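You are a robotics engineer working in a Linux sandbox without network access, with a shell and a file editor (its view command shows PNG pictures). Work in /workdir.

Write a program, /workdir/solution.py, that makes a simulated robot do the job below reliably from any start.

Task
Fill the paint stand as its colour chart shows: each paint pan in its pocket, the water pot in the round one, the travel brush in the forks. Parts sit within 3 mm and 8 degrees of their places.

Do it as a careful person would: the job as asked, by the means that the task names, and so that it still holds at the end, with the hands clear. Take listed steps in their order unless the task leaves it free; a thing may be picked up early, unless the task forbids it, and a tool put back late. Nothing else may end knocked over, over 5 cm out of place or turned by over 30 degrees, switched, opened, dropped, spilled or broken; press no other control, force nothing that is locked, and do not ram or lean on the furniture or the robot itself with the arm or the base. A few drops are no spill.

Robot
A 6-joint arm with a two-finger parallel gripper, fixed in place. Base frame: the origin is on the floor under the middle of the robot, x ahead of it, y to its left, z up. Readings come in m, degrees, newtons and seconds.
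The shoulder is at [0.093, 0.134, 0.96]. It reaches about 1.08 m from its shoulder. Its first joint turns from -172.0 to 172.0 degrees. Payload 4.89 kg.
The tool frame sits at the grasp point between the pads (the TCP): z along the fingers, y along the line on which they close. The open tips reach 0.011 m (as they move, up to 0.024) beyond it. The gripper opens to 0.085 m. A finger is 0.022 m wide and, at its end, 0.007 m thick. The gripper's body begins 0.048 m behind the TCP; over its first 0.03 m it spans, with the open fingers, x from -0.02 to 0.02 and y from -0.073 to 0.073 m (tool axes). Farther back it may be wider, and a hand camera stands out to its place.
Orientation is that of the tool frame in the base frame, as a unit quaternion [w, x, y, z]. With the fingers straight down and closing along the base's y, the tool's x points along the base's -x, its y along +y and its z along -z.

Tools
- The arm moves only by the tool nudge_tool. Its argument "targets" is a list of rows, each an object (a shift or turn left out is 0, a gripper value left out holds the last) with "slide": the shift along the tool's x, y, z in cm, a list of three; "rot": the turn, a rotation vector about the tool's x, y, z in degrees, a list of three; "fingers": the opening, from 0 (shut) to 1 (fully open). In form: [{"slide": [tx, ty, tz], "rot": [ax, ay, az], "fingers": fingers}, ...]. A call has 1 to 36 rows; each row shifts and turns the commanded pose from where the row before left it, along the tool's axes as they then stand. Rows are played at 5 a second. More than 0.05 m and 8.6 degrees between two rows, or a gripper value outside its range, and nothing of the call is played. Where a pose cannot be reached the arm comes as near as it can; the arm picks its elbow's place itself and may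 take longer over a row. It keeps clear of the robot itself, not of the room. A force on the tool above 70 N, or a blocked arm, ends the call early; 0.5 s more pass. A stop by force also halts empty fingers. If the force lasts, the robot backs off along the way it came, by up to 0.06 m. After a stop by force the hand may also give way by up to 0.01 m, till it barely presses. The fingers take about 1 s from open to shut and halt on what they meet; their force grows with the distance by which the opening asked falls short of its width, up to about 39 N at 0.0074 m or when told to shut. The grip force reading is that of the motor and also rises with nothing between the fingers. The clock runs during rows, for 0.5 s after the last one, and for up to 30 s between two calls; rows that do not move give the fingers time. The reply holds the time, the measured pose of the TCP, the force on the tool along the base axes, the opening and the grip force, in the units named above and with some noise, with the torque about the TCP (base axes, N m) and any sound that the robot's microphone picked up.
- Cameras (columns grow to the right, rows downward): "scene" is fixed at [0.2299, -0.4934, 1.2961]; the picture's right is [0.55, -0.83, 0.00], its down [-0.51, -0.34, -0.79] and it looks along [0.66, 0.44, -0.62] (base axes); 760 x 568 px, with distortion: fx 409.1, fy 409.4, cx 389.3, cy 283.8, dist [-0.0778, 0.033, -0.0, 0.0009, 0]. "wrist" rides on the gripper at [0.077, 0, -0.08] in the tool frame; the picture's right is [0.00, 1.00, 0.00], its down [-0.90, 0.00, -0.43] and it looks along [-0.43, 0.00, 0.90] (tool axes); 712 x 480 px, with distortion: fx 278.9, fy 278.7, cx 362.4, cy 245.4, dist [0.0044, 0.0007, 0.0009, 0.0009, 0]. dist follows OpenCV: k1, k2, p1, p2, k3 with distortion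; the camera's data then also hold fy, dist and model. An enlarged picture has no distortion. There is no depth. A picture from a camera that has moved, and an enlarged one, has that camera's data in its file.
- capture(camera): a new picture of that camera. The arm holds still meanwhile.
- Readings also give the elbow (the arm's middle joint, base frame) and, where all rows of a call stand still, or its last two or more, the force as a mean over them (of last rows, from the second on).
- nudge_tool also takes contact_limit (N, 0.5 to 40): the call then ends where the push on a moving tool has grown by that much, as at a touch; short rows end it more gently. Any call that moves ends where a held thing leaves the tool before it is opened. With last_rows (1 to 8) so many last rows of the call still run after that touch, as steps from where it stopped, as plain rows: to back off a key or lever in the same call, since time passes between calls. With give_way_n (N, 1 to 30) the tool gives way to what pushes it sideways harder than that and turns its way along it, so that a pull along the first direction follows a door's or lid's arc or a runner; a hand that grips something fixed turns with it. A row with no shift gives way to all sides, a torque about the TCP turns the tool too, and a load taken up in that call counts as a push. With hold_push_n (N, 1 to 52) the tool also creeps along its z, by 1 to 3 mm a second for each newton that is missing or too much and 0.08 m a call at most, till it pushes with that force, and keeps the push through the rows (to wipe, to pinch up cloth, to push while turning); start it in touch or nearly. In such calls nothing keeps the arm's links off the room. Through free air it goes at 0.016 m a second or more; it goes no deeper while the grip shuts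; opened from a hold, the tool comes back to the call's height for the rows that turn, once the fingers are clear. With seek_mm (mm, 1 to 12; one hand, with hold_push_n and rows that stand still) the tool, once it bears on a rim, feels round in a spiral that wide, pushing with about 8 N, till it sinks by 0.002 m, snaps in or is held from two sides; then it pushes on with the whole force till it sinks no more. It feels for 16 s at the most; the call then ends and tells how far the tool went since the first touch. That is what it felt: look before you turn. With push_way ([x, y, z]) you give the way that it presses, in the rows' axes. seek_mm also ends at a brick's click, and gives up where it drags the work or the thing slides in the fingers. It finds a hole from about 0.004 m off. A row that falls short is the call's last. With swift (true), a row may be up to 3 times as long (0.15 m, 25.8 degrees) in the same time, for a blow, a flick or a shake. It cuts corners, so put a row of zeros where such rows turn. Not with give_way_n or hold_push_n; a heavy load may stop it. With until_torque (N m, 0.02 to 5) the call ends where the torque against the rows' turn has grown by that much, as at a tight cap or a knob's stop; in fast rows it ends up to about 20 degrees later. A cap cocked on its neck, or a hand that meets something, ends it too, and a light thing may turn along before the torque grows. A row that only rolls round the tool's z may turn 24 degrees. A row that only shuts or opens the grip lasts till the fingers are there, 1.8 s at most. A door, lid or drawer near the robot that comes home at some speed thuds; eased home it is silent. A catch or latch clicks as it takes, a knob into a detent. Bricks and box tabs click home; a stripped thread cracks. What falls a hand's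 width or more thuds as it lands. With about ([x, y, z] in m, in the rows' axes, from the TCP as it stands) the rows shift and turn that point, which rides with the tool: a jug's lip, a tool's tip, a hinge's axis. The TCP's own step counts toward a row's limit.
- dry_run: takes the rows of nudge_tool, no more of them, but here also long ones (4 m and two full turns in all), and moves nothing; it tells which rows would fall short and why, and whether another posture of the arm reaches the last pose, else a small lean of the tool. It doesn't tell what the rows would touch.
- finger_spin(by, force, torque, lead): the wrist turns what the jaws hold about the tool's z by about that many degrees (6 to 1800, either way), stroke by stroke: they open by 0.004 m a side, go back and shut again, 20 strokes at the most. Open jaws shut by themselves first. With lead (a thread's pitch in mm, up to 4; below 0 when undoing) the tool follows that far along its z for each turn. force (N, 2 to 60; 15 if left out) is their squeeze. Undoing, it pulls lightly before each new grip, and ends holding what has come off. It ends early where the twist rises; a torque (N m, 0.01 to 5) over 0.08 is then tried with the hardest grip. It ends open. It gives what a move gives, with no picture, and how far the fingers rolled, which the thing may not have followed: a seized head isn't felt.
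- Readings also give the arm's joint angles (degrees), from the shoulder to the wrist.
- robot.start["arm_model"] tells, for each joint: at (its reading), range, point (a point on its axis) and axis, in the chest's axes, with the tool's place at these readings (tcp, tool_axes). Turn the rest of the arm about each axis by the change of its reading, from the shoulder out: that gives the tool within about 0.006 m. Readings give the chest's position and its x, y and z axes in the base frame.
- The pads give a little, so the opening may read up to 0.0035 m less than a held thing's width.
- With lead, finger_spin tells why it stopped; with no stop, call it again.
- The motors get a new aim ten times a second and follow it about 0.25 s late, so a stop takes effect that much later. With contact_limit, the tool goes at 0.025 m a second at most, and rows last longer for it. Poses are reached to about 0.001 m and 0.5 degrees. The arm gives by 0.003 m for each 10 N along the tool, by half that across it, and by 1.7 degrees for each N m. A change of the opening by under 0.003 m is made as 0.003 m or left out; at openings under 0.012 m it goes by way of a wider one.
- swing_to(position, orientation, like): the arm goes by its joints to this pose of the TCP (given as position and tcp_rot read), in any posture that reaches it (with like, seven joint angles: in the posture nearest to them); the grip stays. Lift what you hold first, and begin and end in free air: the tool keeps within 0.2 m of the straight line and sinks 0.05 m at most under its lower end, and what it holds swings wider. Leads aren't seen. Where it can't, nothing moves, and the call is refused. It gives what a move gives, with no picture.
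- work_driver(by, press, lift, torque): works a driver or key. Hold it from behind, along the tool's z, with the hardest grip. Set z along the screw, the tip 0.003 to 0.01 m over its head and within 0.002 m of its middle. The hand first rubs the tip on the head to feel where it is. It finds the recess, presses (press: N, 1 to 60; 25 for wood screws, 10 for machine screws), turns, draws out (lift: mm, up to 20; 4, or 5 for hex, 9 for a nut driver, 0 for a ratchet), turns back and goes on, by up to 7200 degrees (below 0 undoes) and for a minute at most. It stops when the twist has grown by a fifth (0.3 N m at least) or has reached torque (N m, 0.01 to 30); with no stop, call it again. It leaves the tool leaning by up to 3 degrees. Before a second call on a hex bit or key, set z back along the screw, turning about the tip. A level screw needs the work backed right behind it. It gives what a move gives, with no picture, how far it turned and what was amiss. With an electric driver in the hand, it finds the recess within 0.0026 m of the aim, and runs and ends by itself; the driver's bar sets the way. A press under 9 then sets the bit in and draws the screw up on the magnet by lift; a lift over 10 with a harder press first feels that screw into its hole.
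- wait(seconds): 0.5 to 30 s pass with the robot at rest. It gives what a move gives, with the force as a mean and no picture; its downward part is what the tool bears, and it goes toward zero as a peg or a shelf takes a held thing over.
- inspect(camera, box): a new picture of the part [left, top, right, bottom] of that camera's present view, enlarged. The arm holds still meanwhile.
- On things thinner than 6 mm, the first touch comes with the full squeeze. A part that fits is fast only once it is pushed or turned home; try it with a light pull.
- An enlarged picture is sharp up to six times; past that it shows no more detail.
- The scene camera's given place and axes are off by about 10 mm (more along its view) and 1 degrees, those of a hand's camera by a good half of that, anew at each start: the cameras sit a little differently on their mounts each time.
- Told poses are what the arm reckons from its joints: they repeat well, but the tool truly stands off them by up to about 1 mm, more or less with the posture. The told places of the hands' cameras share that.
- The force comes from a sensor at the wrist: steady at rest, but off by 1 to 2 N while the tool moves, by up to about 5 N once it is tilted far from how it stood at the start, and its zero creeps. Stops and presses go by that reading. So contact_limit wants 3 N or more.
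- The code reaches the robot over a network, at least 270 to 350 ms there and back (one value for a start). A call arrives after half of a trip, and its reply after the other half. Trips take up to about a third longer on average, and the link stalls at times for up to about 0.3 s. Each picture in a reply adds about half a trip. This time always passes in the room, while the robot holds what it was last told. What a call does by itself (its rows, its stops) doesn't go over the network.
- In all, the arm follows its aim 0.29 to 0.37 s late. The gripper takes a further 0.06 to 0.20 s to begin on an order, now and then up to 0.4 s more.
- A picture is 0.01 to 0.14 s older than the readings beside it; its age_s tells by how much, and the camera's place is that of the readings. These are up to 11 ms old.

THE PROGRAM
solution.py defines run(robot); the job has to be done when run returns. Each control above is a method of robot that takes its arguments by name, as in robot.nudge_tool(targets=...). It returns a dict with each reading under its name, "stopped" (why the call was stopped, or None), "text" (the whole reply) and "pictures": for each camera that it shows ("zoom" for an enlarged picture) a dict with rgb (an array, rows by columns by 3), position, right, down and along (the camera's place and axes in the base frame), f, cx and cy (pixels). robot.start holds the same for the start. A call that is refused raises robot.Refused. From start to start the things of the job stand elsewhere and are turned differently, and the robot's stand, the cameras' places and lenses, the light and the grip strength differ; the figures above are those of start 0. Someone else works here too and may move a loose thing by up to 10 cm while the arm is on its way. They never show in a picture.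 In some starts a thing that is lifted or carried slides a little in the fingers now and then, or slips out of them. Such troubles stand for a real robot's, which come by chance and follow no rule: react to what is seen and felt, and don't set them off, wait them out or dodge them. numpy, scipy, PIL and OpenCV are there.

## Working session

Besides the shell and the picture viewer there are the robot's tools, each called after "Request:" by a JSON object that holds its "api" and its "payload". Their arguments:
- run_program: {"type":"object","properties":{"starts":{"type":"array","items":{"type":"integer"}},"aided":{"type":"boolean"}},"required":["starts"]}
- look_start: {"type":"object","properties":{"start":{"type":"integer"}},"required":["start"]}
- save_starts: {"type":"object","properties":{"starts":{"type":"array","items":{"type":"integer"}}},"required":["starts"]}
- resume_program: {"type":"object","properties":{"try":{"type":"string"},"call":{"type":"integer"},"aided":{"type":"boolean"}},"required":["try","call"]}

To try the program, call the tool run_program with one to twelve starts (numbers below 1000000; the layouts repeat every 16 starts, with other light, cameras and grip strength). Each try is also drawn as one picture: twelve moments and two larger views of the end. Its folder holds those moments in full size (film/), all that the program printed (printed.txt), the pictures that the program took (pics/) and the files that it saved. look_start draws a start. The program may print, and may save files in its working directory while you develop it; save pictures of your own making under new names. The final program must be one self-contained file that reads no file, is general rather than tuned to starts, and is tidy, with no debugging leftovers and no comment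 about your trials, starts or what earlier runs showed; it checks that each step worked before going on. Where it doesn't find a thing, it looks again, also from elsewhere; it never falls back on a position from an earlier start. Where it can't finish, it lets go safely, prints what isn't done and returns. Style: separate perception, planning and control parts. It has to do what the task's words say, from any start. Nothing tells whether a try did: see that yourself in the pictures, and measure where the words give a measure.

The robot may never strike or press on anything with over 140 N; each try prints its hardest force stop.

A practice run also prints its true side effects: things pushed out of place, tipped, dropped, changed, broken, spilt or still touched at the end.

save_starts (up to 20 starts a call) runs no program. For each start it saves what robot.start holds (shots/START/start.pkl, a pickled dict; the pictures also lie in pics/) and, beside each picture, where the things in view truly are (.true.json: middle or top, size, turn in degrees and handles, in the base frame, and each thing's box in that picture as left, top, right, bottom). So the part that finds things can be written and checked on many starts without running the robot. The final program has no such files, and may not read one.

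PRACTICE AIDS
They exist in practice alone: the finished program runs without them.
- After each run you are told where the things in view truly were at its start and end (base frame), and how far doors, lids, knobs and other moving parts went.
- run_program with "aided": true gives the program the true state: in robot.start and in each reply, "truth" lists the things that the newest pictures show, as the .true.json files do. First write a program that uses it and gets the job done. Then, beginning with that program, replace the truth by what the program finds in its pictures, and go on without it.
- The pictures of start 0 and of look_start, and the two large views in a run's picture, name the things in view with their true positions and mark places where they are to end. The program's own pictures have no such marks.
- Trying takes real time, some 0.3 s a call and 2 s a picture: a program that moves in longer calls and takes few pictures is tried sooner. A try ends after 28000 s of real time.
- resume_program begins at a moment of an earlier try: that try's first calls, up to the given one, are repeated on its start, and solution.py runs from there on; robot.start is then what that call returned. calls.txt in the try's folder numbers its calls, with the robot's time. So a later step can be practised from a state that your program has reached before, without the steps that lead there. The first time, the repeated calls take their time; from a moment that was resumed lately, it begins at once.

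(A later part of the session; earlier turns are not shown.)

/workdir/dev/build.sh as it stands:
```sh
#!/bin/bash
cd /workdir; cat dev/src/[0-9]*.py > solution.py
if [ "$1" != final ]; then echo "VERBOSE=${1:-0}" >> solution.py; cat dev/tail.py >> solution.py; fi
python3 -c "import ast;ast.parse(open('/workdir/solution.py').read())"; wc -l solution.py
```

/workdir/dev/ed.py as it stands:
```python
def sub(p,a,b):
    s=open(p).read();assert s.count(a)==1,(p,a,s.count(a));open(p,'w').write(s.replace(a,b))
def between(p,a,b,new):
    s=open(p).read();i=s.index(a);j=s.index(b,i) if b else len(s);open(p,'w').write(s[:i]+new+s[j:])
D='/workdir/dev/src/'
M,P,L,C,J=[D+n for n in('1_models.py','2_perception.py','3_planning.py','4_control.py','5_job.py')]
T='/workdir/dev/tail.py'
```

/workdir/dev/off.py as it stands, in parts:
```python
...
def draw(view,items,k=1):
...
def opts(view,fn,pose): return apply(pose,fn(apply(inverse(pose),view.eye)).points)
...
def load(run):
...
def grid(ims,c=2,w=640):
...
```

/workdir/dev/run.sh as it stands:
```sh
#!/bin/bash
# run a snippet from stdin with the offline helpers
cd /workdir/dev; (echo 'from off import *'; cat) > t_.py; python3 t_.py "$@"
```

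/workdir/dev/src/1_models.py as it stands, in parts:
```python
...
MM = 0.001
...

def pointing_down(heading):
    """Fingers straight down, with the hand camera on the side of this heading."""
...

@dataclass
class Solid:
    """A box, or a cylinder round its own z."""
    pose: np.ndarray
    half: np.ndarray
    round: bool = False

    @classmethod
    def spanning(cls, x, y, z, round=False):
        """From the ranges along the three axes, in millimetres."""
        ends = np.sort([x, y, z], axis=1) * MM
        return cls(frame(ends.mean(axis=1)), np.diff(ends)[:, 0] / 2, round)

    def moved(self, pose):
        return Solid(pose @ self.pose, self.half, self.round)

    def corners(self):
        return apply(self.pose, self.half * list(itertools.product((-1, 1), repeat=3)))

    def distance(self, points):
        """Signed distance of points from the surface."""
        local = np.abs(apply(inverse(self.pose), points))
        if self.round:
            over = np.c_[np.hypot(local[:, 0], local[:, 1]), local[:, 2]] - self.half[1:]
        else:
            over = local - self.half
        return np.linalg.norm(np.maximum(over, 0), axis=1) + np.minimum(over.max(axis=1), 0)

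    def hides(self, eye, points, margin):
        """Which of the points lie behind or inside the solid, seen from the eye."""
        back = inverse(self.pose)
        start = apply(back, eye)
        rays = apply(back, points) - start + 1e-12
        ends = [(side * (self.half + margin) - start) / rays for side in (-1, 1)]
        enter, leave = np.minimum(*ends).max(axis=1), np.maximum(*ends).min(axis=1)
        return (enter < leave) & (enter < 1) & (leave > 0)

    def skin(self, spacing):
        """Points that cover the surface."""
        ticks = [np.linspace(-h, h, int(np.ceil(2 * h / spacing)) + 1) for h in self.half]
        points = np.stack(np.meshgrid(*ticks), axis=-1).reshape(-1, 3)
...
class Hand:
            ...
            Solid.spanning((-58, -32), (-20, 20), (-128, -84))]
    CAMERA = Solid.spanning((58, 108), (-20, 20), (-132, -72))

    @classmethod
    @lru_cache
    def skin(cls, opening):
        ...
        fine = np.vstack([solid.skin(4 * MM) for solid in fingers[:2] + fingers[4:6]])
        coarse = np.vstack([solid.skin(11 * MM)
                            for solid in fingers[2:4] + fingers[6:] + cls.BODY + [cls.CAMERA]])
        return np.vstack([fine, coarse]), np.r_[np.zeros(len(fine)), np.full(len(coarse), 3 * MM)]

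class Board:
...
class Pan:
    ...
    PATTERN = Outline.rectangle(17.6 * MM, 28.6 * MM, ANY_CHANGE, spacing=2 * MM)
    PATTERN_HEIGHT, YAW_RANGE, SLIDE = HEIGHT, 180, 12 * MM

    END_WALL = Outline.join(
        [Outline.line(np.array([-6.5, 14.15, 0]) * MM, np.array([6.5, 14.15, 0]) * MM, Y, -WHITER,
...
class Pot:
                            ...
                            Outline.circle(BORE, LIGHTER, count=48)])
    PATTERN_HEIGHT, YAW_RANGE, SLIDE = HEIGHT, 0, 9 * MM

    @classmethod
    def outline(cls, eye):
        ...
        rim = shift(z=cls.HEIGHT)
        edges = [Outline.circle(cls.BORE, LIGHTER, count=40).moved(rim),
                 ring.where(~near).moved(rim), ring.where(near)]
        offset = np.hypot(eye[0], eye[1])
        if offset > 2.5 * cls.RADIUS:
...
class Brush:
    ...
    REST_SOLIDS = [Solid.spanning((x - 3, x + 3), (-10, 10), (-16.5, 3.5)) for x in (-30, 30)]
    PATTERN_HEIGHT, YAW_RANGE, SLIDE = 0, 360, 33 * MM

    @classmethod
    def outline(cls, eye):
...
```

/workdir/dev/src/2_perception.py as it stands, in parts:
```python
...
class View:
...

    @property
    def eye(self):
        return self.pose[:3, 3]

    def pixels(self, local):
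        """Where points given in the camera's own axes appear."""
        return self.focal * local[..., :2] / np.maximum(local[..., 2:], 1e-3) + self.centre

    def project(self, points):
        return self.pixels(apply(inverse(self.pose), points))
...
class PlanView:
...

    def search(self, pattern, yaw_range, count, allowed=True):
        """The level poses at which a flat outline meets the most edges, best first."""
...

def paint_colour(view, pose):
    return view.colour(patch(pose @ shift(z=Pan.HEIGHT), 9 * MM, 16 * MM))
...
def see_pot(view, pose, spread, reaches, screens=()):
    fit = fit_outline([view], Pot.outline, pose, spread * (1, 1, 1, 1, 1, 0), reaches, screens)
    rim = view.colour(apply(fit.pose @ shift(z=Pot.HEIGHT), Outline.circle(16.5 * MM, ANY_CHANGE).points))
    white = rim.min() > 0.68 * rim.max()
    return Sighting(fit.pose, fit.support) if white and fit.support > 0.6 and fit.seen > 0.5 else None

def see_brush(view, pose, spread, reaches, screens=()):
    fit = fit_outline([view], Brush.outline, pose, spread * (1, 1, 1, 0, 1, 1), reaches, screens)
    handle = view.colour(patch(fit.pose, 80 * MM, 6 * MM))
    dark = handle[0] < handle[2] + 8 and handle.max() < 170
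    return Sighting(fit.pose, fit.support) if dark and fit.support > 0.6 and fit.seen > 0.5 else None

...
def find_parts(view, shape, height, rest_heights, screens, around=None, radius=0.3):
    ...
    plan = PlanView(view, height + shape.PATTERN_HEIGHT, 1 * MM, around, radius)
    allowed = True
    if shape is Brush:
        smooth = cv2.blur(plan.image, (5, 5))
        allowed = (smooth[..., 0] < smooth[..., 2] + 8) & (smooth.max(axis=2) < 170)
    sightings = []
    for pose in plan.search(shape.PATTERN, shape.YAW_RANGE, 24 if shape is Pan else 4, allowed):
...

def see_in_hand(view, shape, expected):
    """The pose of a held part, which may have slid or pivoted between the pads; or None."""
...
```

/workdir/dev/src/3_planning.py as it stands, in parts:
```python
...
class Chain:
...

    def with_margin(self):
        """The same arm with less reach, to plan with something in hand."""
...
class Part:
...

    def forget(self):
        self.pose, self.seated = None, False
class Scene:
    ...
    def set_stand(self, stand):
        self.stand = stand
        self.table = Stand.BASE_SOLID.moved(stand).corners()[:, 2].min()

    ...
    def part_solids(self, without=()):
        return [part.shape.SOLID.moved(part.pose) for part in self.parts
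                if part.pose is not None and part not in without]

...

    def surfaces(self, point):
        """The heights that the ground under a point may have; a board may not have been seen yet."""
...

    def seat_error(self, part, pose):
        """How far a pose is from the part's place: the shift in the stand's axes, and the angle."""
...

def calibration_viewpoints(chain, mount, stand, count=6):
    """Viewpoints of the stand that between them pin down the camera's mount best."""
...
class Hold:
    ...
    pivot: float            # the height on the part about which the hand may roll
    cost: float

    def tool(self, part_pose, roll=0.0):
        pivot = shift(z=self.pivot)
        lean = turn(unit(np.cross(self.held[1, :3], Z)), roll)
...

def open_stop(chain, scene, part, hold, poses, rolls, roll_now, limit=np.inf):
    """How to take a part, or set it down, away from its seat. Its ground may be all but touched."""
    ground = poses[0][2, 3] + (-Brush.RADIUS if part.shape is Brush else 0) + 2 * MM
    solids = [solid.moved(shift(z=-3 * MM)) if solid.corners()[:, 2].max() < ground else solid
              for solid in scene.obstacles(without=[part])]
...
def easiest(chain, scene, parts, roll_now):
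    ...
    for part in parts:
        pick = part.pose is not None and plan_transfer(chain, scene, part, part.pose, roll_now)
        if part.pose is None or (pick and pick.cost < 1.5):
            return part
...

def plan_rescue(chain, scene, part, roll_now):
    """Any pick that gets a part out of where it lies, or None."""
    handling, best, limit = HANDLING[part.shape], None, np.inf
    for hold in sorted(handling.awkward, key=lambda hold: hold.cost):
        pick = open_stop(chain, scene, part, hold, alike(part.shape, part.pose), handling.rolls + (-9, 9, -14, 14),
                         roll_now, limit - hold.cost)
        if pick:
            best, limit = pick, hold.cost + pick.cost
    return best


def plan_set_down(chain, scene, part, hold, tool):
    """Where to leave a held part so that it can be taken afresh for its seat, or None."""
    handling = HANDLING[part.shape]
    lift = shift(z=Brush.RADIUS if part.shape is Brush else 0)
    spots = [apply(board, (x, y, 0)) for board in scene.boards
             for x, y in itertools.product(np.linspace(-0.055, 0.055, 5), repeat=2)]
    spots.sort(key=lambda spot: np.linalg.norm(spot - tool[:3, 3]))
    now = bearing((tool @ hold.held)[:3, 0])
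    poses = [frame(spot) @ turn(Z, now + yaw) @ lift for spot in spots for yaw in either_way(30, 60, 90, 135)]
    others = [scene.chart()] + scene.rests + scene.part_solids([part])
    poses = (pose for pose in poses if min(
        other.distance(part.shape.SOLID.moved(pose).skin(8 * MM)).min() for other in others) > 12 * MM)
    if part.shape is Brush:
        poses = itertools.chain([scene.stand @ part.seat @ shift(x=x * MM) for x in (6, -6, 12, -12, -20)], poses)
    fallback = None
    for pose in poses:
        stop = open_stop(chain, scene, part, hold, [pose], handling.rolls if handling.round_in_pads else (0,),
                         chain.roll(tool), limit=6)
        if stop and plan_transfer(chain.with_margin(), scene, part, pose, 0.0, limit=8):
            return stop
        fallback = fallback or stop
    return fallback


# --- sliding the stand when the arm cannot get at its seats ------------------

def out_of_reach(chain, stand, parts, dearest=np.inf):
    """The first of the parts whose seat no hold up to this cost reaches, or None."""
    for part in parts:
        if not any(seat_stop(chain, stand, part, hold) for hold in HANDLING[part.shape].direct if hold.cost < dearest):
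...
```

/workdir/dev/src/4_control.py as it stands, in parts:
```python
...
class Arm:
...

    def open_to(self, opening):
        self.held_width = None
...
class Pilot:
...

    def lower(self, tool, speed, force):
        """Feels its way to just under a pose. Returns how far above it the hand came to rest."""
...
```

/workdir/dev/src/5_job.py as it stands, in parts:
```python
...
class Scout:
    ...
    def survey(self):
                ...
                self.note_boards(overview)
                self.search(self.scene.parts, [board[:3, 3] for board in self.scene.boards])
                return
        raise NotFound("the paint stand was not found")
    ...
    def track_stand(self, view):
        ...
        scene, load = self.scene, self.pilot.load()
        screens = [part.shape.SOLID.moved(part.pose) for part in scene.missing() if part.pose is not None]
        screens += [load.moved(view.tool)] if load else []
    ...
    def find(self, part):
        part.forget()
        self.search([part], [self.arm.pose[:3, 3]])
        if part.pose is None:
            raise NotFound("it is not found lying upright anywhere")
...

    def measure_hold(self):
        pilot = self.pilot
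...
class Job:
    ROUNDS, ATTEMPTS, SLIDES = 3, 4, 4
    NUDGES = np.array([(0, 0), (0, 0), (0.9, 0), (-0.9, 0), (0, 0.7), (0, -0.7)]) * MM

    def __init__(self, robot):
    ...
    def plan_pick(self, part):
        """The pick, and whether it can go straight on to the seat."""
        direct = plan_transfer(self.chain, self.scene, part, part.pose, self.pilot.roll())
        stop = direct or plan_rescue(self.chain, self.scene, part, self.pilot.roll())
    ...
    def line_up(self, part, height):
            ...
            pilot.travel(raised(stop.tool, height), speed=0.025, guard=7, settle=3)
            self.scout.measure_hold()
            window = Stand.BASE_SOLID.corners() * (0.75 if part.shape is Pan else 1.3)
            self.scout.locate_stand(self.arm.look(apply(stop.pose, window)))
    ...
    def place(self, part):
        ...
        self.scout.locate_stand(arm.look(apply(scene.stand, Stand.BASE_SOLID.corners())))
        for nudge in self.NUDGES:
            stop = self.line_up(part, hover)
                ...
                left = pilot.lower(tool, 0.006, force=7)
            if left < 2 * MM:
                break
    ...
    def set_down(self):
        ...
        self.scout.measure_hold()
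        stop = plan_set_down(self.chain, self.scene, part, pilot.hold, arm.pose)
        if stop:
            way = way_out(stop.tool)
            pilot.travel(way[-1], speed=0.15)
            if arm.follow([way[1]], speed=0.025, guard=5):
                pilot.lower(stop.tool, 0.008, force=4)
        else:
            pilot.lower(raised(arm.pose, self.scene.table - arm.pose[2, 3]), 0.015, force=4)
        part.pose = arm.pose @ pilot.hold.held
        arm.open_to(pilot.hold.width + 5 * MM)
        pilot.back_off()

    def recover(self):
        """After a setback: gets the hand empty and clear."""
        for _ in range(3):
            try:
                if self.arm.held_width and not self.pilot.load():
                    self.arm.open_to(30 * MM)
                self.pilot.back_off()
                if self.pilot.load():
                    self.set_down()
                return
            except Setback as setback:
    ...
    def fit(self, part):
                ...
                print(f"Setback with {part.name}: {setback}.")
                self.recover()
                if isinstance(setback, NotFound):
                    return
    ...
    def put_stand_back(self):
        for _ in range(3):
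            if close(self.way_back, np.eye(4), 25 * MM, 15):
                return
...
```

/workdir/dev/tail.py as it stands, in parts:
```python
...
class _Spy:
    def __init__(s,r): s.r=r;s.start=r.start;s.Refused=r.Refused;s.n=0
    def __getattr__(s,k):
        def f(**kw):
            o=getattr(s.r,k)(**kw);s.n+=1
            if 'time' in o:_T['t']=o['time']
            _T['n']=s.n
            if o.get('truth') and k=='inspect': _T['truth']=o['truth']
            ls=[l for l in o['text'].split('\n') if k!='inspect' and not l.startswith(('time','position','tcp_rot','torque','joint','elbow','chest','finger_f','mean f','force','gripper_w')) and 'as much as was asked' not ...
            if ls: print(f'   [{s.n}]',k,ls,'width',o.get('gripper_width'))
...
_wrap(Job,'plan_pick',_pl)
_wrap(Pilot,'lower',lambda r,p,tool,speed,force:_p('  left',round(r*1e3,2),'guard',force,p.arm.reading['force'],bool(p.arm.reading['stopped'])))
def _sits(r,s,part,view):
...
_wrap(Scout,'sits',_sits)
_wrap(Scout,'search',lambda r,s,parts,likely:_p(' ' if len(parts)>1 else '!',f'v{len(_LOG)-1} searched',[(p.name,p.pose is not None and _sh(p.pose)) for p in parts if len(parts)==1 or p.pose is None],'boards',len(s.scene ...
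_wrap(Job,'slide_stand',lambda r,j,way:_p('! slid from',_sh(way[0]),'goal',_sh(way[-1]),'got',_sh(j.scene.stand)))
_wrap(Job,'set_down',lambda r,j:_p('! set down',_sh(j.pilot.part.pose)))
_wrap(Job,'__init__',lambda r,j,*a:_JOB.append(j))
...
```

```bash
cd /workdir/dev; cat > /tmp/e.py <<'E'
import sys; sys.path.insert(0,'/workdir/dev')
from ed import *
# ---------------- models
sub(M,'''    def distance(self, points):
        """Signed''','''    def bottom(self):
        return self.corners()[:, 2].min()

    def distance(self, points):
        """Signed''')
sub(M,'''    CAMERA = Solid.spanning((58, 108), (-20, 20), (-132, -72))
''','''    CAMERA = Solid.spanning((58, 108), (-20, 20), (-132, -72))
    WRIST = Solid.spanning((-60, 60), (-60, 60), (-340, -220), round=True)
''')
sub(M,'''        coarse = np.vstack([solid.skin(11 * MM)
                            for solid in fingers[2:4] + fingers[6:] + cls.BODY + [cls.CAMERA]])
''','''        coarse = np.vstack([solid.skin(11 * MM) for solid in fingers[2:4] + fingers[6:] + cls.BODY + [cls.CAMERA]]
                           + [cls.WRIST.skin(25 * MM)])
''')
sub(M,'''    PATTERN_HEIGHT, YAW_RANGE, SLIDE = HEIGHT, 180, 12 * MM
''','''    PATTERN_HEIGHT, YAW_RANGE, SLIDE = HEIGHT, 180, 12 * MM
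    ATTITUDES = [np.eye(4), turn(Y, 180), turn(Y, 90), turn(X, 90)]
''')
sub(M,'''    @classmethod
    def paint_outline(''','''    @classmethod
    def outline(cls, eye):
        """Its silhouette, from any side."""
        half, middle = np.array([9.2, 14.7, 6.5]) * MM, cls.SOLID.pose[:3, 3]
        edges = []
        for (first, second, along), signs in itertools.product(itertools.permutations(np.eye(3)),
                                                               itertools.product((-1, 1), repeat=2)):
            shown, averted = signs[0] * first, signs[1] * second
            if (eye - middle) @ shown > half @ first and (eye - middle) @ averted <= half @ second:
                ends = [middle + half * (shown + averted + way * along) for way in (-1, 1)]
                edges.append(Outline.line(*ends, averted, ANY_CHANGE, spacing=2.5 * MM, trim=2 * MM))
        return Outline.join(edges)

    @classmethod
    def paint_outline(''')
sub(M,'''    PATTERN_HEIGHT, YAW_RANGE, SLIDE = HEIGHT, 0, 9 * MM
''','''    PATTERN_HEIGHT, YAW_RANGE, SLIDE = HEIGHT, 0, 9 * MM
    ATTITUDES = [np.eye(4), turn(X, 180), turn(X, 90)]
''')
sub(M,'''        edges = [Outline.circle(cls.BORE, LIGHTER, count=40).moved(rim),
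                 ring.where(~near).moved(rim), ring.where(near)]
''','''        edges = [ring.where(near != (eye[2] > cls.HEIGHT)).moved(rim), ring.where(near != (eye[2] < 0))]
        if unit(eye - cls.HEIGHT * Z)[2] > 0.25:
            edges.append(Outline.circle(cls.BORE, LIGHTER, count=40).moved(rim))
''')
sub(M,'''    PATTERN_HEIGHT, YAW_RANGE, SLIDE = 0, 360, 33 * MM
''','''    PATTERN_HEIGHT, YAW_RANGE, SLIDE = 0, 360, 33 * MM
    ATTITUDES = [np.eye(4)]
''')
# ---------------- perception
sub(P,'''def see_in_hand(''','''# --- parts that have fallen, and may lie in any way --------------------------

def fit_freely(views, shape, pose, screens):
    spin = {Pan: (1, 1, 1), Pot: (1, 1, 0), Brush: (0, 1, 1)}[shape]
    return fit_outline(views, shape.outline, pose, spread_of(6, 6, 6, *np.multiply(spin, 12)), narrowing(3.5, 1),
                       screens, margin=0.0)


def body_colour_suits(shape, colours):
    if shape is Brush:
        return (colours[..., 0] < colours[..., 2] + 8) & (colours.max(axis=-1) < 170)
    return colours.min(axis=-1) > 0.68 * colours.max(axis=-1)


def guess_fallen(view, shape, ground, screens):
    """Poses at which one view shows something with the outline of a part, the likeliest first."""
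    fits = []
    for attitude in shape.ATTITUDES:
        lying = attitude @ inverse(shape.SOLID.pose)
        pattern = shape.outline(apply(inverse(lying), Z)).moved(lying)
        level = pattern.points[:, 2].mean()
        plan = PlanView(view, ground - shape.SOLID.moved(lying).bottom() + level, 1 * MM, radius=0.3)
        upright_pan = shape is Pan and attitude is shape.ATTITUDES[0]
        allowed = upright_pan or body_colour_suits(shape, cv2.blur(plan.image, (5, 5)))
        fits += [fit_freely([view], shape, raised(pose, -level) @ lying, screens)
                 for pose in plan.search(pattern, 360 if shape is Brush else 180, 10, allowed)]
    return [fit.pose for fit in sorted(fits, key=lambda fit: -fit.contrast) if fit.support > 0.65 and fit.seen > 0.5]


def right_way_up(views, shape, pose, shade_wanted):
    """The pose, or the same turned over, whichever has the paint or the bore where the views show it."""
    middle = shape.SOLID.pose
    poses = [pose, pose @ middle @ turn(Y, 180) @ inverse(middle)]
    votes = 0.0
    for view, (side, candidate) in itertools.product(views, zip((1, -1), poses)):
        top = candidate @ shift(z=shape.HEIGHT)
        facing = unit(apply(inverse(top), view.eye))[2]
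        if facing > 0.25:
            colours = view.sample(view.project(apply(pose, shape.SOLID.skin(3 * MM) * 0.93)))
            white = colours[np.argsort(colours.min(axis=1))[-len(colours) // 8]]
            seen = shade(view.colour(patch(top, 9 * MM, 16 * MM)), white)
            if shape is Pan:
                blank = np.linalg.norm(seen - (np.clip(seen[0], 0.45, 1), 0, 0))
                votes += side * facing * (blank - np.linalg.norm(seen - shade_wanted))
            else:
                bore = Outline.circle(Pot.BORE, LIGHTER).moved(inverse(view.pose) @ top)
                votes += side * facing * (np.mean(find_edges(view, bore, MM)[2] > 4) - 0.4)
    return poses[int(votes < 0)]


def see_fallen(views, shape, shade_wanted, guesses, eye, screens):
    """The pose of a part that lies about as guessed from this eye, out of views from several sides; or None."""
    middle = shape.SOLID.pose
    tilts = [np.eye(4)] + [turn(axis, angle) for axis in (Y, X)[:1 + (shape is not Brush)]
                           for angle in ((-10, 10) if shape is Brush else (-25, 25))]
    fits = [fit_freely(views, shape, frame(depth * MM * unit(guess[:3, 3] - eye)) @ guess @ middle @ tilt
                       @ inverse(middle), screens)
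            for guess, depth, tilt in itertools.product(guesses, (0, -7, 7, -14, 14), tilts)]
    best = max(fits, key=lambda fit: fit.contrast * np.sqrt(fit.seen))
    if best.support < 0.7 or best.seen < 0.4:
        return None
    return best.pose if shape is Brush else right_way_up(views, shape, best.pose, shade_wanted)


# --- parts between the fingers -----------------------------------------------

def see_in_hand(''')
sub(P,'''    rim = view.colour(apply(fit.pose @ shift(z=Pot.HEIGHT), Outline.circle(16.5 * MM, ANY_CHANGE).points))
    white = rim.min() > 0.68 * rim.max()
''','''    rim = apply(fit.pose @ shift(z=Pot.HEIGHT), Outline.circle(16.5 * MM, ANY_CHANGE).points)
    white = body_colour_suits(Pot, view.colour(rim))
''')
sub(P,'''    handle = view.colour(patch(fit.pose, 80 * MM, 6 * MM))
    dark = handle[0] < handle[2] + 8 and handle.max() < 170
''','''    dark = body_colour_suits(Brush, view.colour(patch(fit.pose, 80 * MM, 6 * MM)))
''')
sub(P,'''    allowed = True
    if shape is Brush:
        smooth = cv2.blur(plan.image, (5, 5))
        allowed = (smooth[..., 0] < smooth[..., 2] + 8) & (smooth.max(axis=2) < 170)
''','''    allowed = shape is not Brush or body_colour_suits(Brush, cv2.blur(plan.image, (5, 5)))
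''')
s=open(P).read();i=s.index('def body_colour_suits');j=s.index('def guess_fallen');blk=s[i:j];s=s[:i]+s[j:]
s=s.replace('def paint_colour(',blk.replace('(shape, colours):\n','(shape, colours):\n    """The brush is dark and not warm; pans and pot are white."""\n')+'def paint_colour(');open(P,'w').write(s)
# ---------------- planning
sub(L,'self.table = Stand.BASE_SOLID.moved(stand).corners()[:, 2].min()','self.table = Stand.BASE_SOLID.moved(stand).bottom()')
sub(L,'''    def forget(self):''','''    @property
    def solid(self):
        return self.shape.SOLID.moved(self.pose)

    @property
    def tilt(self):
        return angle_between(self.pose[:3, 2], Z)

    def forget(self):''')
sub(L,'''        return [part.shape.SOLID.moved(part.pose) for part in self.parts
                if part.pose is not None and part not in without]''','''        return [part.solid for part in self.parts if part.pose is not None and part not in without]''')
sub(L,'''    def seat_error(''','''    def lies_level(self, part):
        heights = np.array(self.rest_heights(part.shape, part.pose))
        return part.tilt < 4 and np.abs(heights - part.pose[2, 3]).min() < 1.5 * MM

    def seat_error(''')
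sub(L,'''def calibration_viewpoints(''','''def side_viewpoints(chain, mount, scene, target, count=3):
    """Viewpoints that have a spot in sight from directions as different as can be."""
    leans = [apply(turn(Z, around) @ turn(Y, lean), -Z) for lean in (12, 24, 34) for around in range(0, 360, 30)]
    tools = [viewpoint(chain, mount, target, direction, roll, 0.25)
             for direction, roll in itertools.product(leans, (0, -90, 90))]
    tools = [tool for tool in tools if chain.reaches(tool, 12 * MM)
             and apply(tool, Hand.skin(Hand.WIDEST)[0])[:, 2].min() > scene.table + 0.1
             and not scene.chart().hides((tool @ mount)[:3, 3], target[None], 12 * MM)[0]
             and clearance([tool], Hand.WIDEST, [scene.chart()]) > 15 * MM]
    chosen, sights = [], [-Z]
    while tools and len(chosen) < count:
        ways = [target - (tool @ mount)[:3, 3] for tool in tools]
        best = int(np.argmax([min(angle_between(way, sight) for sight in sights) for way in ways]))
        chosen.append(tools.pop(best))
        sights = sights[len(chosen) == 1:] + [ways[best]]
    return sorted(chosen, key=chain.roll)


def calibration_viewpoints(''')
sub(L,'''    cost: float

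    def tool(self, part_pose''','''    cost: float
    attitude: np.ndarray = field(default_factory=lambda: np.eye(4))     # in which the part is set down

    def tool(self, part_pose''')
between(L,'@dataclass\nclass Handling','@dataclass\nclass Stop','''@dataclass
class Handling:
    """How one shape is handled."""
    direct: list            # holds that can bring it into its seat
    turns: tuple            # about its upright, which leave it as it was
    rolls: tuple            # of the hand across the pads, which do no harm
    round_in_pads: bool     # so that the hand may roll at the seat as well
    sinks: float            # between first touch and seat


PITCHES = either_way(3, 6, 10, 15)
HANDLING = {
    Pan: Handling(holds(Pan.WIDTH, 7 * MM, [90], either_way(3), PITCHES),
                  (0, 180), either_way(2, 4), False, Stand.POCKET_DEPTH),
    Pot: Handling(holds(2 * Pot.RADIUS, 15 * MM, [0], [0], PITCHES),
                  tuple(range(0, 360, 20)), (0,), False, Stand.POCKET_DEPTH),
    Brush: Handling(holds(2 * Brush.RADIUS, -7 * MM, [0, 180], [0], PITCHES)
                    + holds(2 * Brush.RADIUS, -3 * MM, [0, 180], [0], either_way(3), cost=2),
                    (0,), either_way(4, 8, 13, 18, 24), True, 8 * MM)}


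def landing_cost(shape, attitude):
    """How far from upright a part let go in this attitude comes to rest, and how hard it falls."""
    up = attitude[2, :3]
    lean = np.abs(up) / shape.SOLID.half
    face = int(np.argmax(lean))
    if lean[face] < 1.7 * np.sort(lean)[1]:
        return np.inf
    return (40 if face < 2 else 0 if up[2] > 0 else 80) + 0.2 * np.arccos(min(abs(up[face]), 1)) / DEG


def awkward_holds(shape, pose):
    """Holds that only get a part out of a tight place, or turn a fallen one towards upright."""
    if shape is Brush:
        return holds(2 * Brush.RADIUS, -3 * MM, [0, 180], either_way(12, 30), either_way(4))
    found = []
    sides = [(np.eye(4), way * axis) for axis in (X, Y, Z) for way in (-1, 1)]
    if shape is Pot:
        sides = [(turn(Z, angle), X) for angle in HANDLING[Pot].turns]
    for (spin, axis), pitch, slide in itertools.product(sides, either_way(8, 16, 24, 32), either_way(6)):
        middle = pose @ shape.SOLID.pose @ spin
        across, width = middle[:3, :3] @ axis, 2 * shape.SOLID.half @ np.abs(axis)
        if abs(across[2]) > 0.55 or (slide and shape is Pot):
            continue
        down = unit(across * across[2] - Z)
        tips = frame(middle[:3, 3], np.c_[np.cross(across, down), across, down]) @ shift(x=slide * MM)
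        tool = tips @ turn(Y, pitch) @ shift(z=-Hand.reach(width))
        held = inverse(tool) @ pose @ spin
        attitudes = {lean: frame(rotation=(pointing_down(0) @ turn(Y, lean) @ held)[:3, :3])
                     for lean in range(-56, 33, 8)}
        costs = {lean: landing_cost(shape, attitude) + 0.05 * abs(lean) for lean, attitude in attitudes.items()}
        for lean in sorted(costs, key=costs.get)[:2]:
            found.append(Hold(held @ inverse(spin), width, shape.HEIGHT / 2, costs[lean] + 0.15 * abs(pitch)
                              + 0.5 * abs(slide) + 20 * abs(across[2]), attitudes[lean] @ inverse(spin)))
    return [hold for hold in found if hold.cost < np.inf]


''')
sub(L,'''    ground = poses[0][2, 3] + (-Brush.RADIUS if part.shape is Brush else 0) + 2 * MM
''','''    ground = lowest_point(part.shape, poses[0]) + 2 * MM
''')
sub(L,'''def open_stop(''','''def lowest_point(shape, pose):
    return shape.SOLID.moved(pose).skin(3 * MM)[:, 2].min()


def open_stop(''')
between(L,'def plan_rescue(','# --- sliding','''def plan_rescue(chain, scene, part, roll_now):
    """Any pick that gets a part out of where it lies and lets it be set down better, or None."""
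    handling, picks, limit = HANDLING[part.shape], [], np.inf
    for hold in sorted(awkward_holds(part.shape, part.pose), key=lambda hold: hold.cost):
        rolls = handling.rolls + (-9, 9, -14, 14) if part.tilt < 30 else (0,)
        pick = hold.cost < limit and open_stop(chain, scene, part, hold, [part.pose], rolls, roll_now, limit - hold.cost)
        if pick and plan_set_down(chain, scene, part, hold, pick.tool, choosy=False):
            picks.append(pick)
            limit = hold.cost + pick.cost
    return picks[-1] if picks else None


def plan_set_down(chain, scene, part, hold, tool, choosy=True):
    """Where to leave a held part, if possible so that it can be taken afresh for its seat; or None."""
    handling, shape = HANDLING[part.shape], part.shape
    spots = [apply(board, (x, y, 0)) for board in scene.boards
             for x, y in itertools.product(np.linspace(-0.055, 0.055, 5), repeat=2)]
    others = [scene.chart()] + scene.rests + scene.part_solids([part])
    spots.sort(key=lambda spot: np.linalg.norm(spot - tool[:3, 3]))
    lying = raised(hold.attitude, -lowest_point(shape, hold.attitude))
    now = bearing(tool[:3, 1]) - bearing(hold.tool(lying)[:3, 1])
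    poses = (frame(spot) @ turn(Z, now + yaw) @ lying for spot in spots for yaw in either_way(30, 60, 90, 120, 150))
    poses = (pose for pose in poses if chain.keeps_wrist_back(hold.tool(pose)) and min(
        other.distance(shape.SOLID.moved(pose).skin(8 * MM)).min() for other in others) > 14 * MM)
    if shape is Brush:
        poses = itertools.chain([scene.stand @ part.seat @ shift(x=x * MM) for x in (6, -6, 12, -12, -20)], poses)
    fallback = None
    for pose in poses:
        stop = open_stop(chain, scene, part, hold, [pose], handling.rolls if handling.round_in_pads else (0,),
                         chain.roll(tool), limit=6)
        if stop and not choosy:
            return stop
        level = frame(pose[:3, 3]) @ turn(Z, bearing(pose[:3, 1]) - 90)
        if stop and plan_transfer(chain.with_margin(), scene, part, level, 0.0, limit=8):
            return stop
        fallback = fallback or stop
    return fallback


''')
sub(L,'''    def with_margin(self):''','''    def keeps_wrist_back(self, tool):
        """Whether a hand that leans far has its wrist on the robot's side, clear of the bench."""
        return tool[2, 2] < -0.8 or angle_between(tool[:3, 2] * (1, 1, 0), (tool[:3, 3] - self.base) * (1, 1, 0)) < 65

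    def with_margin(self):''')
sub(L,'pick = part.pose is not None and plan_transfer','pick = part.pose is not None and part.tilt < 30 and plan_transfer')
sub(L,'if part.pose is None or (pick and','if part.pose is None or part.tilt >= 30 or (pick and')
# ---------------- control
sub(C,'''    def open_to(self''','''    def feel_in(self):
        """Presses down lightly and feels round until what is held sinks in.

        Returns the pose at which it was deepest, and takes the load off again."""
        self.play([{}, {}], hold_push_n=8, seek_mm=2, push_way=(-self.pose[2, :3]).tolist())
        deepest = self.pose = tool_pose(self.reading)
        self.follow([raised(deepest, 2 * MM)], speed=0.01, settle=1)
        self.pose = tool_pose(self.reading)
        return deepest

    def open_to(self''')
between(C,'    def lower(self',None,'''    def lower(self, tool, speed, beyond):
        """Feels its way down to a pose and a little beyond. Returns how far above it the hand came to rest."""
        self.arm.follow([raised(tool, -beyond)], speed, guard=4)
        return (tool_pose(self.arm.reading) - tool)[2, 3]
''')
# ---------------- job
sub(J,"screens = [part.shape.SOLID.moved(part.pose) for part in scene.missing()","screens = [part.solid for part in scene.missing()")
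between(J,'    def search(self','    def measure_hold','''    def sweep(self, likely):
        """Views from above, each taken in: of the likely spots, then all round the stand."""
        scene = self.scene
        spots = [scene.stand[:3, 3] + (x, y, 0) for x in (-0.1, 0.08) for y in np.arange(-2, 3) * 0.2]
        spots.sort(key=lambda spot: np.linalg.norm(spot - self.arm.pose[:3, 3]))
        for spot in likely + spots:
            target = np.r_[spot[:2], scene.table + Board.THICK]
            tool = overhead_viewpoint(self.chain, self.arm.mount, target, 0.26)
            if tool is None:
                continue
            view = self.look_from(tool, patch(frame(target), 0.24, 0.24, 3))
            self.note_boards(view)
            self.track_stand(view)
            for shape, height in scene.usual_heights():
                self.observe(view, shape, height)
            for shape in {part.shape for part in scene.parts if part.pose is None}:
                self.observe(view, shape, scene.table + Brush.RADIUS * (shape is Brush))
            yield view

    def examine(self, part, guesses, eye):
        """Measures from several sides how a part lies, which was guessed from this eye."""
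        scene = self.scene
        middle, size = apply(guesses[0], part.shape.SOLID.pose[:3, 3]), 2 * part.shape.SOLID.half.max() + 0.05
        views = [self.look_from(tool, patch(frame(middle), size, size, 3))
                 for tool in side_viewpoints(self.chain, self.arm.mount, scene, middle)]
        pose = see_fallen(views, part.shape, part.shade, guesses, eye, scene.screens(part)) if len(views) > 1 else None
        if pose is not None:
            scene.note_part(part, pose)

    def find(self, part):
        """Looks for a part, however it lies."""
        scene, tried = self.scene, []
        part.forget()
        for view in self.sweep([self.arm.pose[:3, 3]]):
            if part.pose is not None and not part.seated:
                self.examine(part, [part.pose], view.eye)
            guesses = [] if part.pose is not None else guess_fallen(view, part.shape, scene.table + Board.THICK / 2,
                                                                    scene.screens(part))
            for _ in range(2):
                taken = tried + [solid.pose for solid in scene.part_solids()]
                guesses = [guess for guess in guesses
                           if not any(in_line(view.eye, guess @ part.shape.SOLID.pose, pose) for pose in taken)]
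                if guesses and part.pose is None:
                    tried.append(guesses[0] @ part.shape.SOLID.pose)
                    self.examine(part, [guess for guess in guesses
                                        if in_line(view.eye, guess @ part.shape.SOLID.pose, tried[-1])][:3], view.eye)
            if part.pose is not None:
                return
        raise NotFound("it is not found anywhere")

    def still_there(self, part):
        """Looks at a part and its neighbours from where the hand is. Returns whether it has stayed put."""
        before, scene, level = part.pose, self.scene, self.scene.lies_level(part)
        middle, size = part.solid.pose[:3, 3], 2 * part.shape.SOLID.half.max() + 0.08
        view = self.arm.look(patch(frame(middle), size, size, 3), margin=0)
        for shape, height in scene.usual_heights():
            if shape is not Brush and not (level and shape is part.shape):
                self.observe(view, shape, height, middle, size)
        if level:
            seen = part in self.observe(view, part.shape, before[2, 3], middle, size)
        else:
            fit = fit_freely([view], part.shape, before, scene.screens(part))
            part.pose, seen = before, fit.support > 0.55 and distance(fit.pose, before) < 8 * MM
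        if not seen:
            self.pilot.back_off()
            self.find(part)
        return seen and distance(part.pose, before) < 6 * MM

''')
sub(J,'''                self.search(self.scene.parts, [board[:3, 3] for board in self.scene.boards])
''','''                for _ in self.sweep([board[:3, 3] for board in self.scene.boards]):
                    if all(part.pose is not None for part in self.scene.parts):
                        break
''')
sub(L,'''    def surfaces(self''','''    def screens(self, part):
        """What may hide a part. The grounds are taken a little low, so that they do not hide its foot."""
        return [solid.moved(shift(z=-1.5 * MM)) for solid in self.obstacles([part])]

    def surfaces(self''')
sub(M,'''def pointing_down(''','''def in_line(eye, pose, other):
    """Whether two poses lie at about the same place as seen from an eye."""
    return np.linalg.norm(np.cross(unit(pose[:3, 3] - eye), other[:3, 3] - eye)) < 11 * MM


def pointing_down(''')
sub(J,"direct = plan_transfer(self.chain,","direct = part.tilt < 30 and plan_transfer(self.chain,")
sub(J,'''    ROUNDS, ATTEMPTS, SLIDES = 3, 4, 4
    NUDGES = np.array([(0, 0), (0, 0), (0.9, 0), (-0.9, 0), (0, 0.7), (0, -0.7)]) * MM
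''','''    ROUNDS, ATTEMPTS, SLIDES = 3, 7, 4
''')
between(J,'        for nudge in self.NUDGES','            if left < 2 * MM','''        for _ in range(3):
            stop = self.line_up(part, hover)
            tool, left = stop.tool, hover
            if arm.follow([raised(tool, hover - 2 * MM), raised(tool, sinks + 2 * MM)], 0.025, guard=5, settle=1):
                left = pilot.lower(tool, 0.006, beyond=1.5 * MM)
            if 1.5 * MM < left < sinks + 1.5 * MM:
                left = (arm.feel_in() - tool)[2, 3]
''')
sub(J,'if left < 2 * MM:','if left < 1.5 * MM:')
between(J,'        self.scout.measure_hold()\n        stop = plan_set_down','    def recover','''        stop = plan_set_down(self.chain, self.scene, part, pilot.hold, arm.pose)
        if stop:
            way = way_out(stop.tool)
            pilot.travel(way[-1], speed=0.15)
            if arm.follow([way[1]], speed=0.025, guard=5):
                pilot.lower(stop.tool, 0.008, beyond=5 * MM)
        else:
            pilot.lower(raised(arm.pose, self.scene.table - arm.pose[2, 3]), 0.015, beyond=0)
        part.pose = arm.pose @ pilot.hold.held
        arm.open_to(stop.opening if stop else pilot.hold.width + 5 * MM)
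        pilot.back_off()
        if part.tilt > 4:
            part.forget()

''')
sub(J,'''                self.recover()
                if isinstance''','''                part.forget()
                self.recover()
                if isinstance''')
sub(J,'25 * MM, 15):','25 * MM, 20):')
# ---------------- logging and forced drops
sub(T,"lambda r,p,tool,speed,force:_p('  left',round(r*1e3,2),'guard',force,","lambda r,p,tool,speed,beyond:_p('  left',round(r*1e3,2),'beyond',beyond,")
between(T,"_wrap(Scout,'search'","_wrap(Job,'slide_stand'",'''def _true(name):
    return [(t['name'][:6],t['centre'],t['yaw'],t.get('tilt')) for t in _T.get('truth') or [] if np.linalg.norm(np.array(t['centre'])-name)<.02 and 'board' not in t['name']]
def _ex(r,s,part,guesses,eye):
    _LOG[-1]['notes'].append(('examine',s.scene.parts.index(part),guesses,eye,part.pose))
    c=apply(guesses[0],part.shape.SOLID.pose[:3,3])
    _p('!',f'v{len(_LOG)-1} examined',part.name,len(guesses),_r(c*1e3,0),'->',part.pose is not None and (_r(part.solid.pose[:3,3]*1e3),round(bearing(part.pose[:3,0])),round(part.tilt)),_true(c))
_wrap(Scout,'examine',_ex)
_fi=Arm.feel_in
def _fi2(arm):
    a=arm.pose;r=_fi(arm);_p('  left',round((r-a)[2,3]*1e3,2),'felt 9 tool',_r((inverse(a)@r)[:3,3]*1e3,2),arm.reading['force']);return r
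Arm.feel_in=_fi2
''')
sub(T,"lambda r,j:_p('! set down',_sh(j.pilot.part.pose)))","lambda r,j:_p('! set down',_sh(j.arm.pose@j.pilot.hold.held),'lean',round(angle_between(j.arm.pose[:3,2],-Z))))")
sub(T,'''            o=getattr(s.r,k)(**kw);s.n+=1
''','''            o=(s.drop(kw) if k=='nudge_tool' and DROPS else None) or getattr(s.r,k)(**kw);s.n+=1
''')
sub(T,'''    def __getattr__(s,k):''','''    def drop(s,kw):
        j=_JOB[0];rows=kw['targets'];part=j.pilot.part
        if not j.pilot.load() or len(kw)>1 or len(rows)<12 or 'place' not in [f.name for f in _tb.extract_stack()]: return None
        done=_T.setdefault('dropped',[]);rng=_T.setdefault('rng',np.random.default_rng(int(j.scene.stand[0,3]*1e7)))
        if part in done or (part.shape is Pan and (sum(p.shape is Pan for p in done)>=DROPS or rng.random()>.5)): return None
        done.append(part);k=int(rng.integers(1,len(rows)-4));w=j.pilot.hold.width
        rows=[dict(r) for r in rows[:k+4]];rows[k]['fingers']=(w+.012)/.085
        s.r.nudge_tool(targets=rows);s.n+=1
        o=dict(s.r.nudge_tool(targets=[{'fingers':max(w-.007,0)/.085},{}]));o['stopped']='test drop';_p('! TEST DROP',part.name,'at',o['position']);return o
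    def __getattr__(s,k):''')
sub(T,"not l.startswith(('time',","not l.startswith(('joints allow','the tool went','time',")
E
python3 /tmp/e.py; sed -i 's/echo "VERBOSE=${1:-0}"/echo "VERBOSE=0;DROPS=${1:-0}"/' build.sh; ./build.sh 3
./run.sh <<'E'
L,view,scene=load('011_start12')
for i in (19,20,22):
    v=view(i);sc=scene(i);part=sc.parts[2];t=time.time()
    g=guess_fallen(v,Pan,sc.table+.008,sc.screens(part))
    g=[x for x in g if not any(in_line(v.eye,x@Pan.SOLID.pose,s.pose) for s in sc.part_solids())]
    print(i,round(time.time()-t,1),[show(x@Pan.SOLID.pose) for x in g][:4])
t=time.time();p=see_fallen([view(19),view(20),view(22)],Pan,part.shade,g[:1],v.eye,sc.screens(part));print(show(p@Pan.SOLID.pose),time.time()-t)
ch=Chain(pickle.load(open('/workdir/shots/12/start.pkl','rb')))
print([(np.round(t[:3,3],2),round(ch.roll(t))) for t in side_viewpoints(ch,NOM,sc,p[:3,3])])
for pose,shape,k in ((p,Pan,2),(raised(p@Pan.SOLID.pose@turn(Y,90)@inverse(Pan.SOLID.pose),.003),Pan,2),(shift(.97,.06,.768)@turn(X,90),Pot,10),(shift(.97,.06,.782)@turn(X,180),Pot,10)):
    part=sc.parts[k];part.pose=pose;t=time.time();r=plan_rescue(ch,sc,part,0)
    if r is None: print('none',time.time()-t);continue
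    print('pick lean',angle_between(r.tool[:3,2],-Z),r.hold.width,r.hold.cost,r.cost,time.time()-t);d=plan_set_down(ch,sc,part,r.hold,r.tool)
    print('  down',show(d.pose),'lean',angle_between(d.tool[:3,2],-Z),ch.roll(d.tool),'cam up',d.tool[2,0],time.time()-t);part.pose=None
E
```

```text
2158 solution.py
19 1.0 [([0.8201, -0.1166, 0.7718], np.float64(54.7), np.float64(7.6)), ([0.8375, -0.0921, 0.7716], np.float64(54.9), np.float64(4.1)), ([0.8727, -0.0424, 0.7718], np.float64(54.7), np.float64(3.7)), ([0.8552, -0.0671, 0.7717], np.float64(55.0), np.float64(3.5))]
20 1.3 [([0.9149, -0.0721, 0.7703], np.float64(54.4), np.float64(1.8)), ([0.8798, -0.1218, 0.7705], np.float64(54.9), np.float64(3.7)), ([0.862, -0.1471, 0.7683], np.float64(53.9), np.float64(7.4)), ([0.8977, -0.097, 0.7704], np.float64(55.5), np.float64(6.8))]
22 0.9 [([0.9833, 0.0498, 0.7549], np.float64(122.9), np.float64(1.9)), ([0.9832, 0.0498, 0.755], np.float64(-57.1), np.float64(178.0)), ([0.9469, 0.2056, 0.7605], np.float64(-179.9), np.float64(162.5)), ([0.9466, 0.2053, 0.7614], np.float64(0.1), np.float64(17.6))]
([0.9831, 0.0499, 0.7554], np.float64(-57.1), np.float64(179.8)) 1.2186977863311768
[(array([0.94, 0.  , 0.92]), -90), (array([ 0.96, -0.02,  0.92]), 90), (array([0.93, 0.1 , 0.92]), 90)]
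pick lean 24.000389669713037 0.03 49.62342711758693 0.4160892291026413 3.7590219974517822
  down ([0.8419, 0.0892, 0.7786], np.float64(152.9), np.float64(107.9)) lean 47.99999999999999 21.944538447995416 cam up -0.7431448254773945 4.807002067565918
pick lean 8.001032500297265 0.013000000000000001 41.67321359072007 0.13116635172735408 0.12528777122497559
  down ([0.9431, -0.0259, 0.7751], np.float64(32.9), np.float64(90.0)) lean 7.999999999999981 -45.038637427799884 cam up -0.13917310096006547 0.20041728019714355
pick lean 32.0 0.036000000000000004 9.200000000000003 0.24358018066551804 4.112186908721924
  down ([0.9244, 0.1443, 0.7687], np.float64(60.0), np.float64(10.0)) lean 48.0 28.152249797198127 cam up -0.7431448254773941 4.441347360610962
pick lean 15.999999999999993 0.036000000000000004 48.79999999999999 0.4410725292385506 3.6306419372558594
  down ([0.8419, 0.0892, 0.7926], np.float64(-124.5), np.float64(108.0)) lean 56.0 13.002289506629996 cam up -0.8290375725550417 3.9057250022888184
```

```bash
cd /workdir/dev; cat > /tmp/e.py <<'E'
import sys; sys.path.insert(0,'/workdir/dev')
from ed import *
sub(L,'range(-56, 33, 8)','range(-32, 57, 8)')
sub(P,'''    return [fit.pose for fit in sorted(fits, key=lambda fit: -fit.contrast) if fit.support > 0.65 and fit.seen > 0.5]
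''','''    return [fit.pose for fit in sorted(fits, key=lambda fit: -fit.contrast) if fit.support > 0.65 and fit.seen > 0.5
            and body_colour_suits(shape, body_colours(view, shape, fit.pose)).mean() > 0.25]
''')
sub(P,'''def guess_fallen(''','''def body_colours(view, shape, pose):
    """The colours just inside a part's outline."""
    outline = shape.outline(apply(inverse(pose), view.eye))
    return view.sample(view.project(apply(pose, outline.points - 0.6 * MM * outline.across)))


def guess_fallen(''')
sub(P,'''view.sample(view.project(apply(pose, shape.SOLID.skin(3 * MM) * 0.93)))
            white = colours[np.argsort(colours.min(axis=1))[-len(colours) // 8]]''','''body_colours(view, shape, pose)
            white = colours[np.argsort(colours.min(axis=1))[-len(colours) // 6]]''')
E
python3 /tmp/e.py; ./run.sh <<'E'
for r in ('011_start10','011_start12'):
    L,view,scene=load(r)
    last=None
    for i in range(7,len(L)):
        b=[show(x)[:2] for x in L[i]['scene']['boards']]
        if last is None or len(b)!=len(last): print(r,i,[(x[0],float(x[1])) for x in b])
        last=b
for i in (19,20,22):
    v=view(i);sc=scene(i);part=sc.parts[2];t=time.time()
    g=guess_fallen(v,Pan,sc.table+.008,sc.screens(part))
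    g=[x for x in g if not any(in_line(v.eye,x@Pan.SOLID.pose,s.pose) for s in sc.part_solids())]
    print(i,round(time.time()-t,1),[show(x@Pan.SOLID.pose)[0] for x in g][:6])
L,view,scene=load('011_start12');ims=[]
for i in range(7,30):
    sc=scene(i+1)
    if len(sc.boards)>2:
        v=view(i);ims=[draw(v,[(opts(v,Board.outline,b),(255,0,0)) for b in sc.boards])];print(i);break
v=view(22);ims.append(draw(v,[(opts(v,Pan.outline,x),(255,0,0)) for x in g]))
save(grid(ims,2,600))
E
```

```text
011_start10 7 [([0.9192, 0.1944, 0.7663], -0.1), ([0.8942, -0.2999, 0.7663], 1.8)]
011_start10 12 [([0.92, 0.1951, 0.7663], 90.0), ([0.895, -0.2982, 0.7663], 1.7), ([0.6844, -0.3278, 0.7663], 89.9)]
011_start12 7 [([0.8689, 0.1451, 0.7656], 90.1), ([0.8698, -0.3446, 0.7656], 0.2)]
011_start12 21 [([0.8694, 0.1443, 0.7656], 90.1), ([0.8702, -0.3449, 0.7656], 0.1), ([0.8889, -0.0549, 0.7656], 54.8)]
19 1.0 [[0.9786, 0.0464, 0.7629], [0.979, 0.0467, 0.762], [0.9748, 0.0438, 0.7741], [0.9735, 0.0425, 0.7701]]
20 1.2 [[0.9822, 0.0486, 0.7584], [0.9822, 0.0486, 0.7584], [1.0642, -0.072, 0.7765], [1.0802, -0.0745, 0.7734], [1.065, -0.0718, 0.7729], [1.0604, -0.0716, 0.7766]]
22 0.9 [[0.9833, 0.0498, 0.7549], [0.9832, 0.0498, 0.755], [0.9469, 0.2056, 0.7605], [0.9466, 0.2053, 0.7614], [0.9753, 0.0532, 0.7724], [0.9818, 0.0576, 0.7613]]
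20
```

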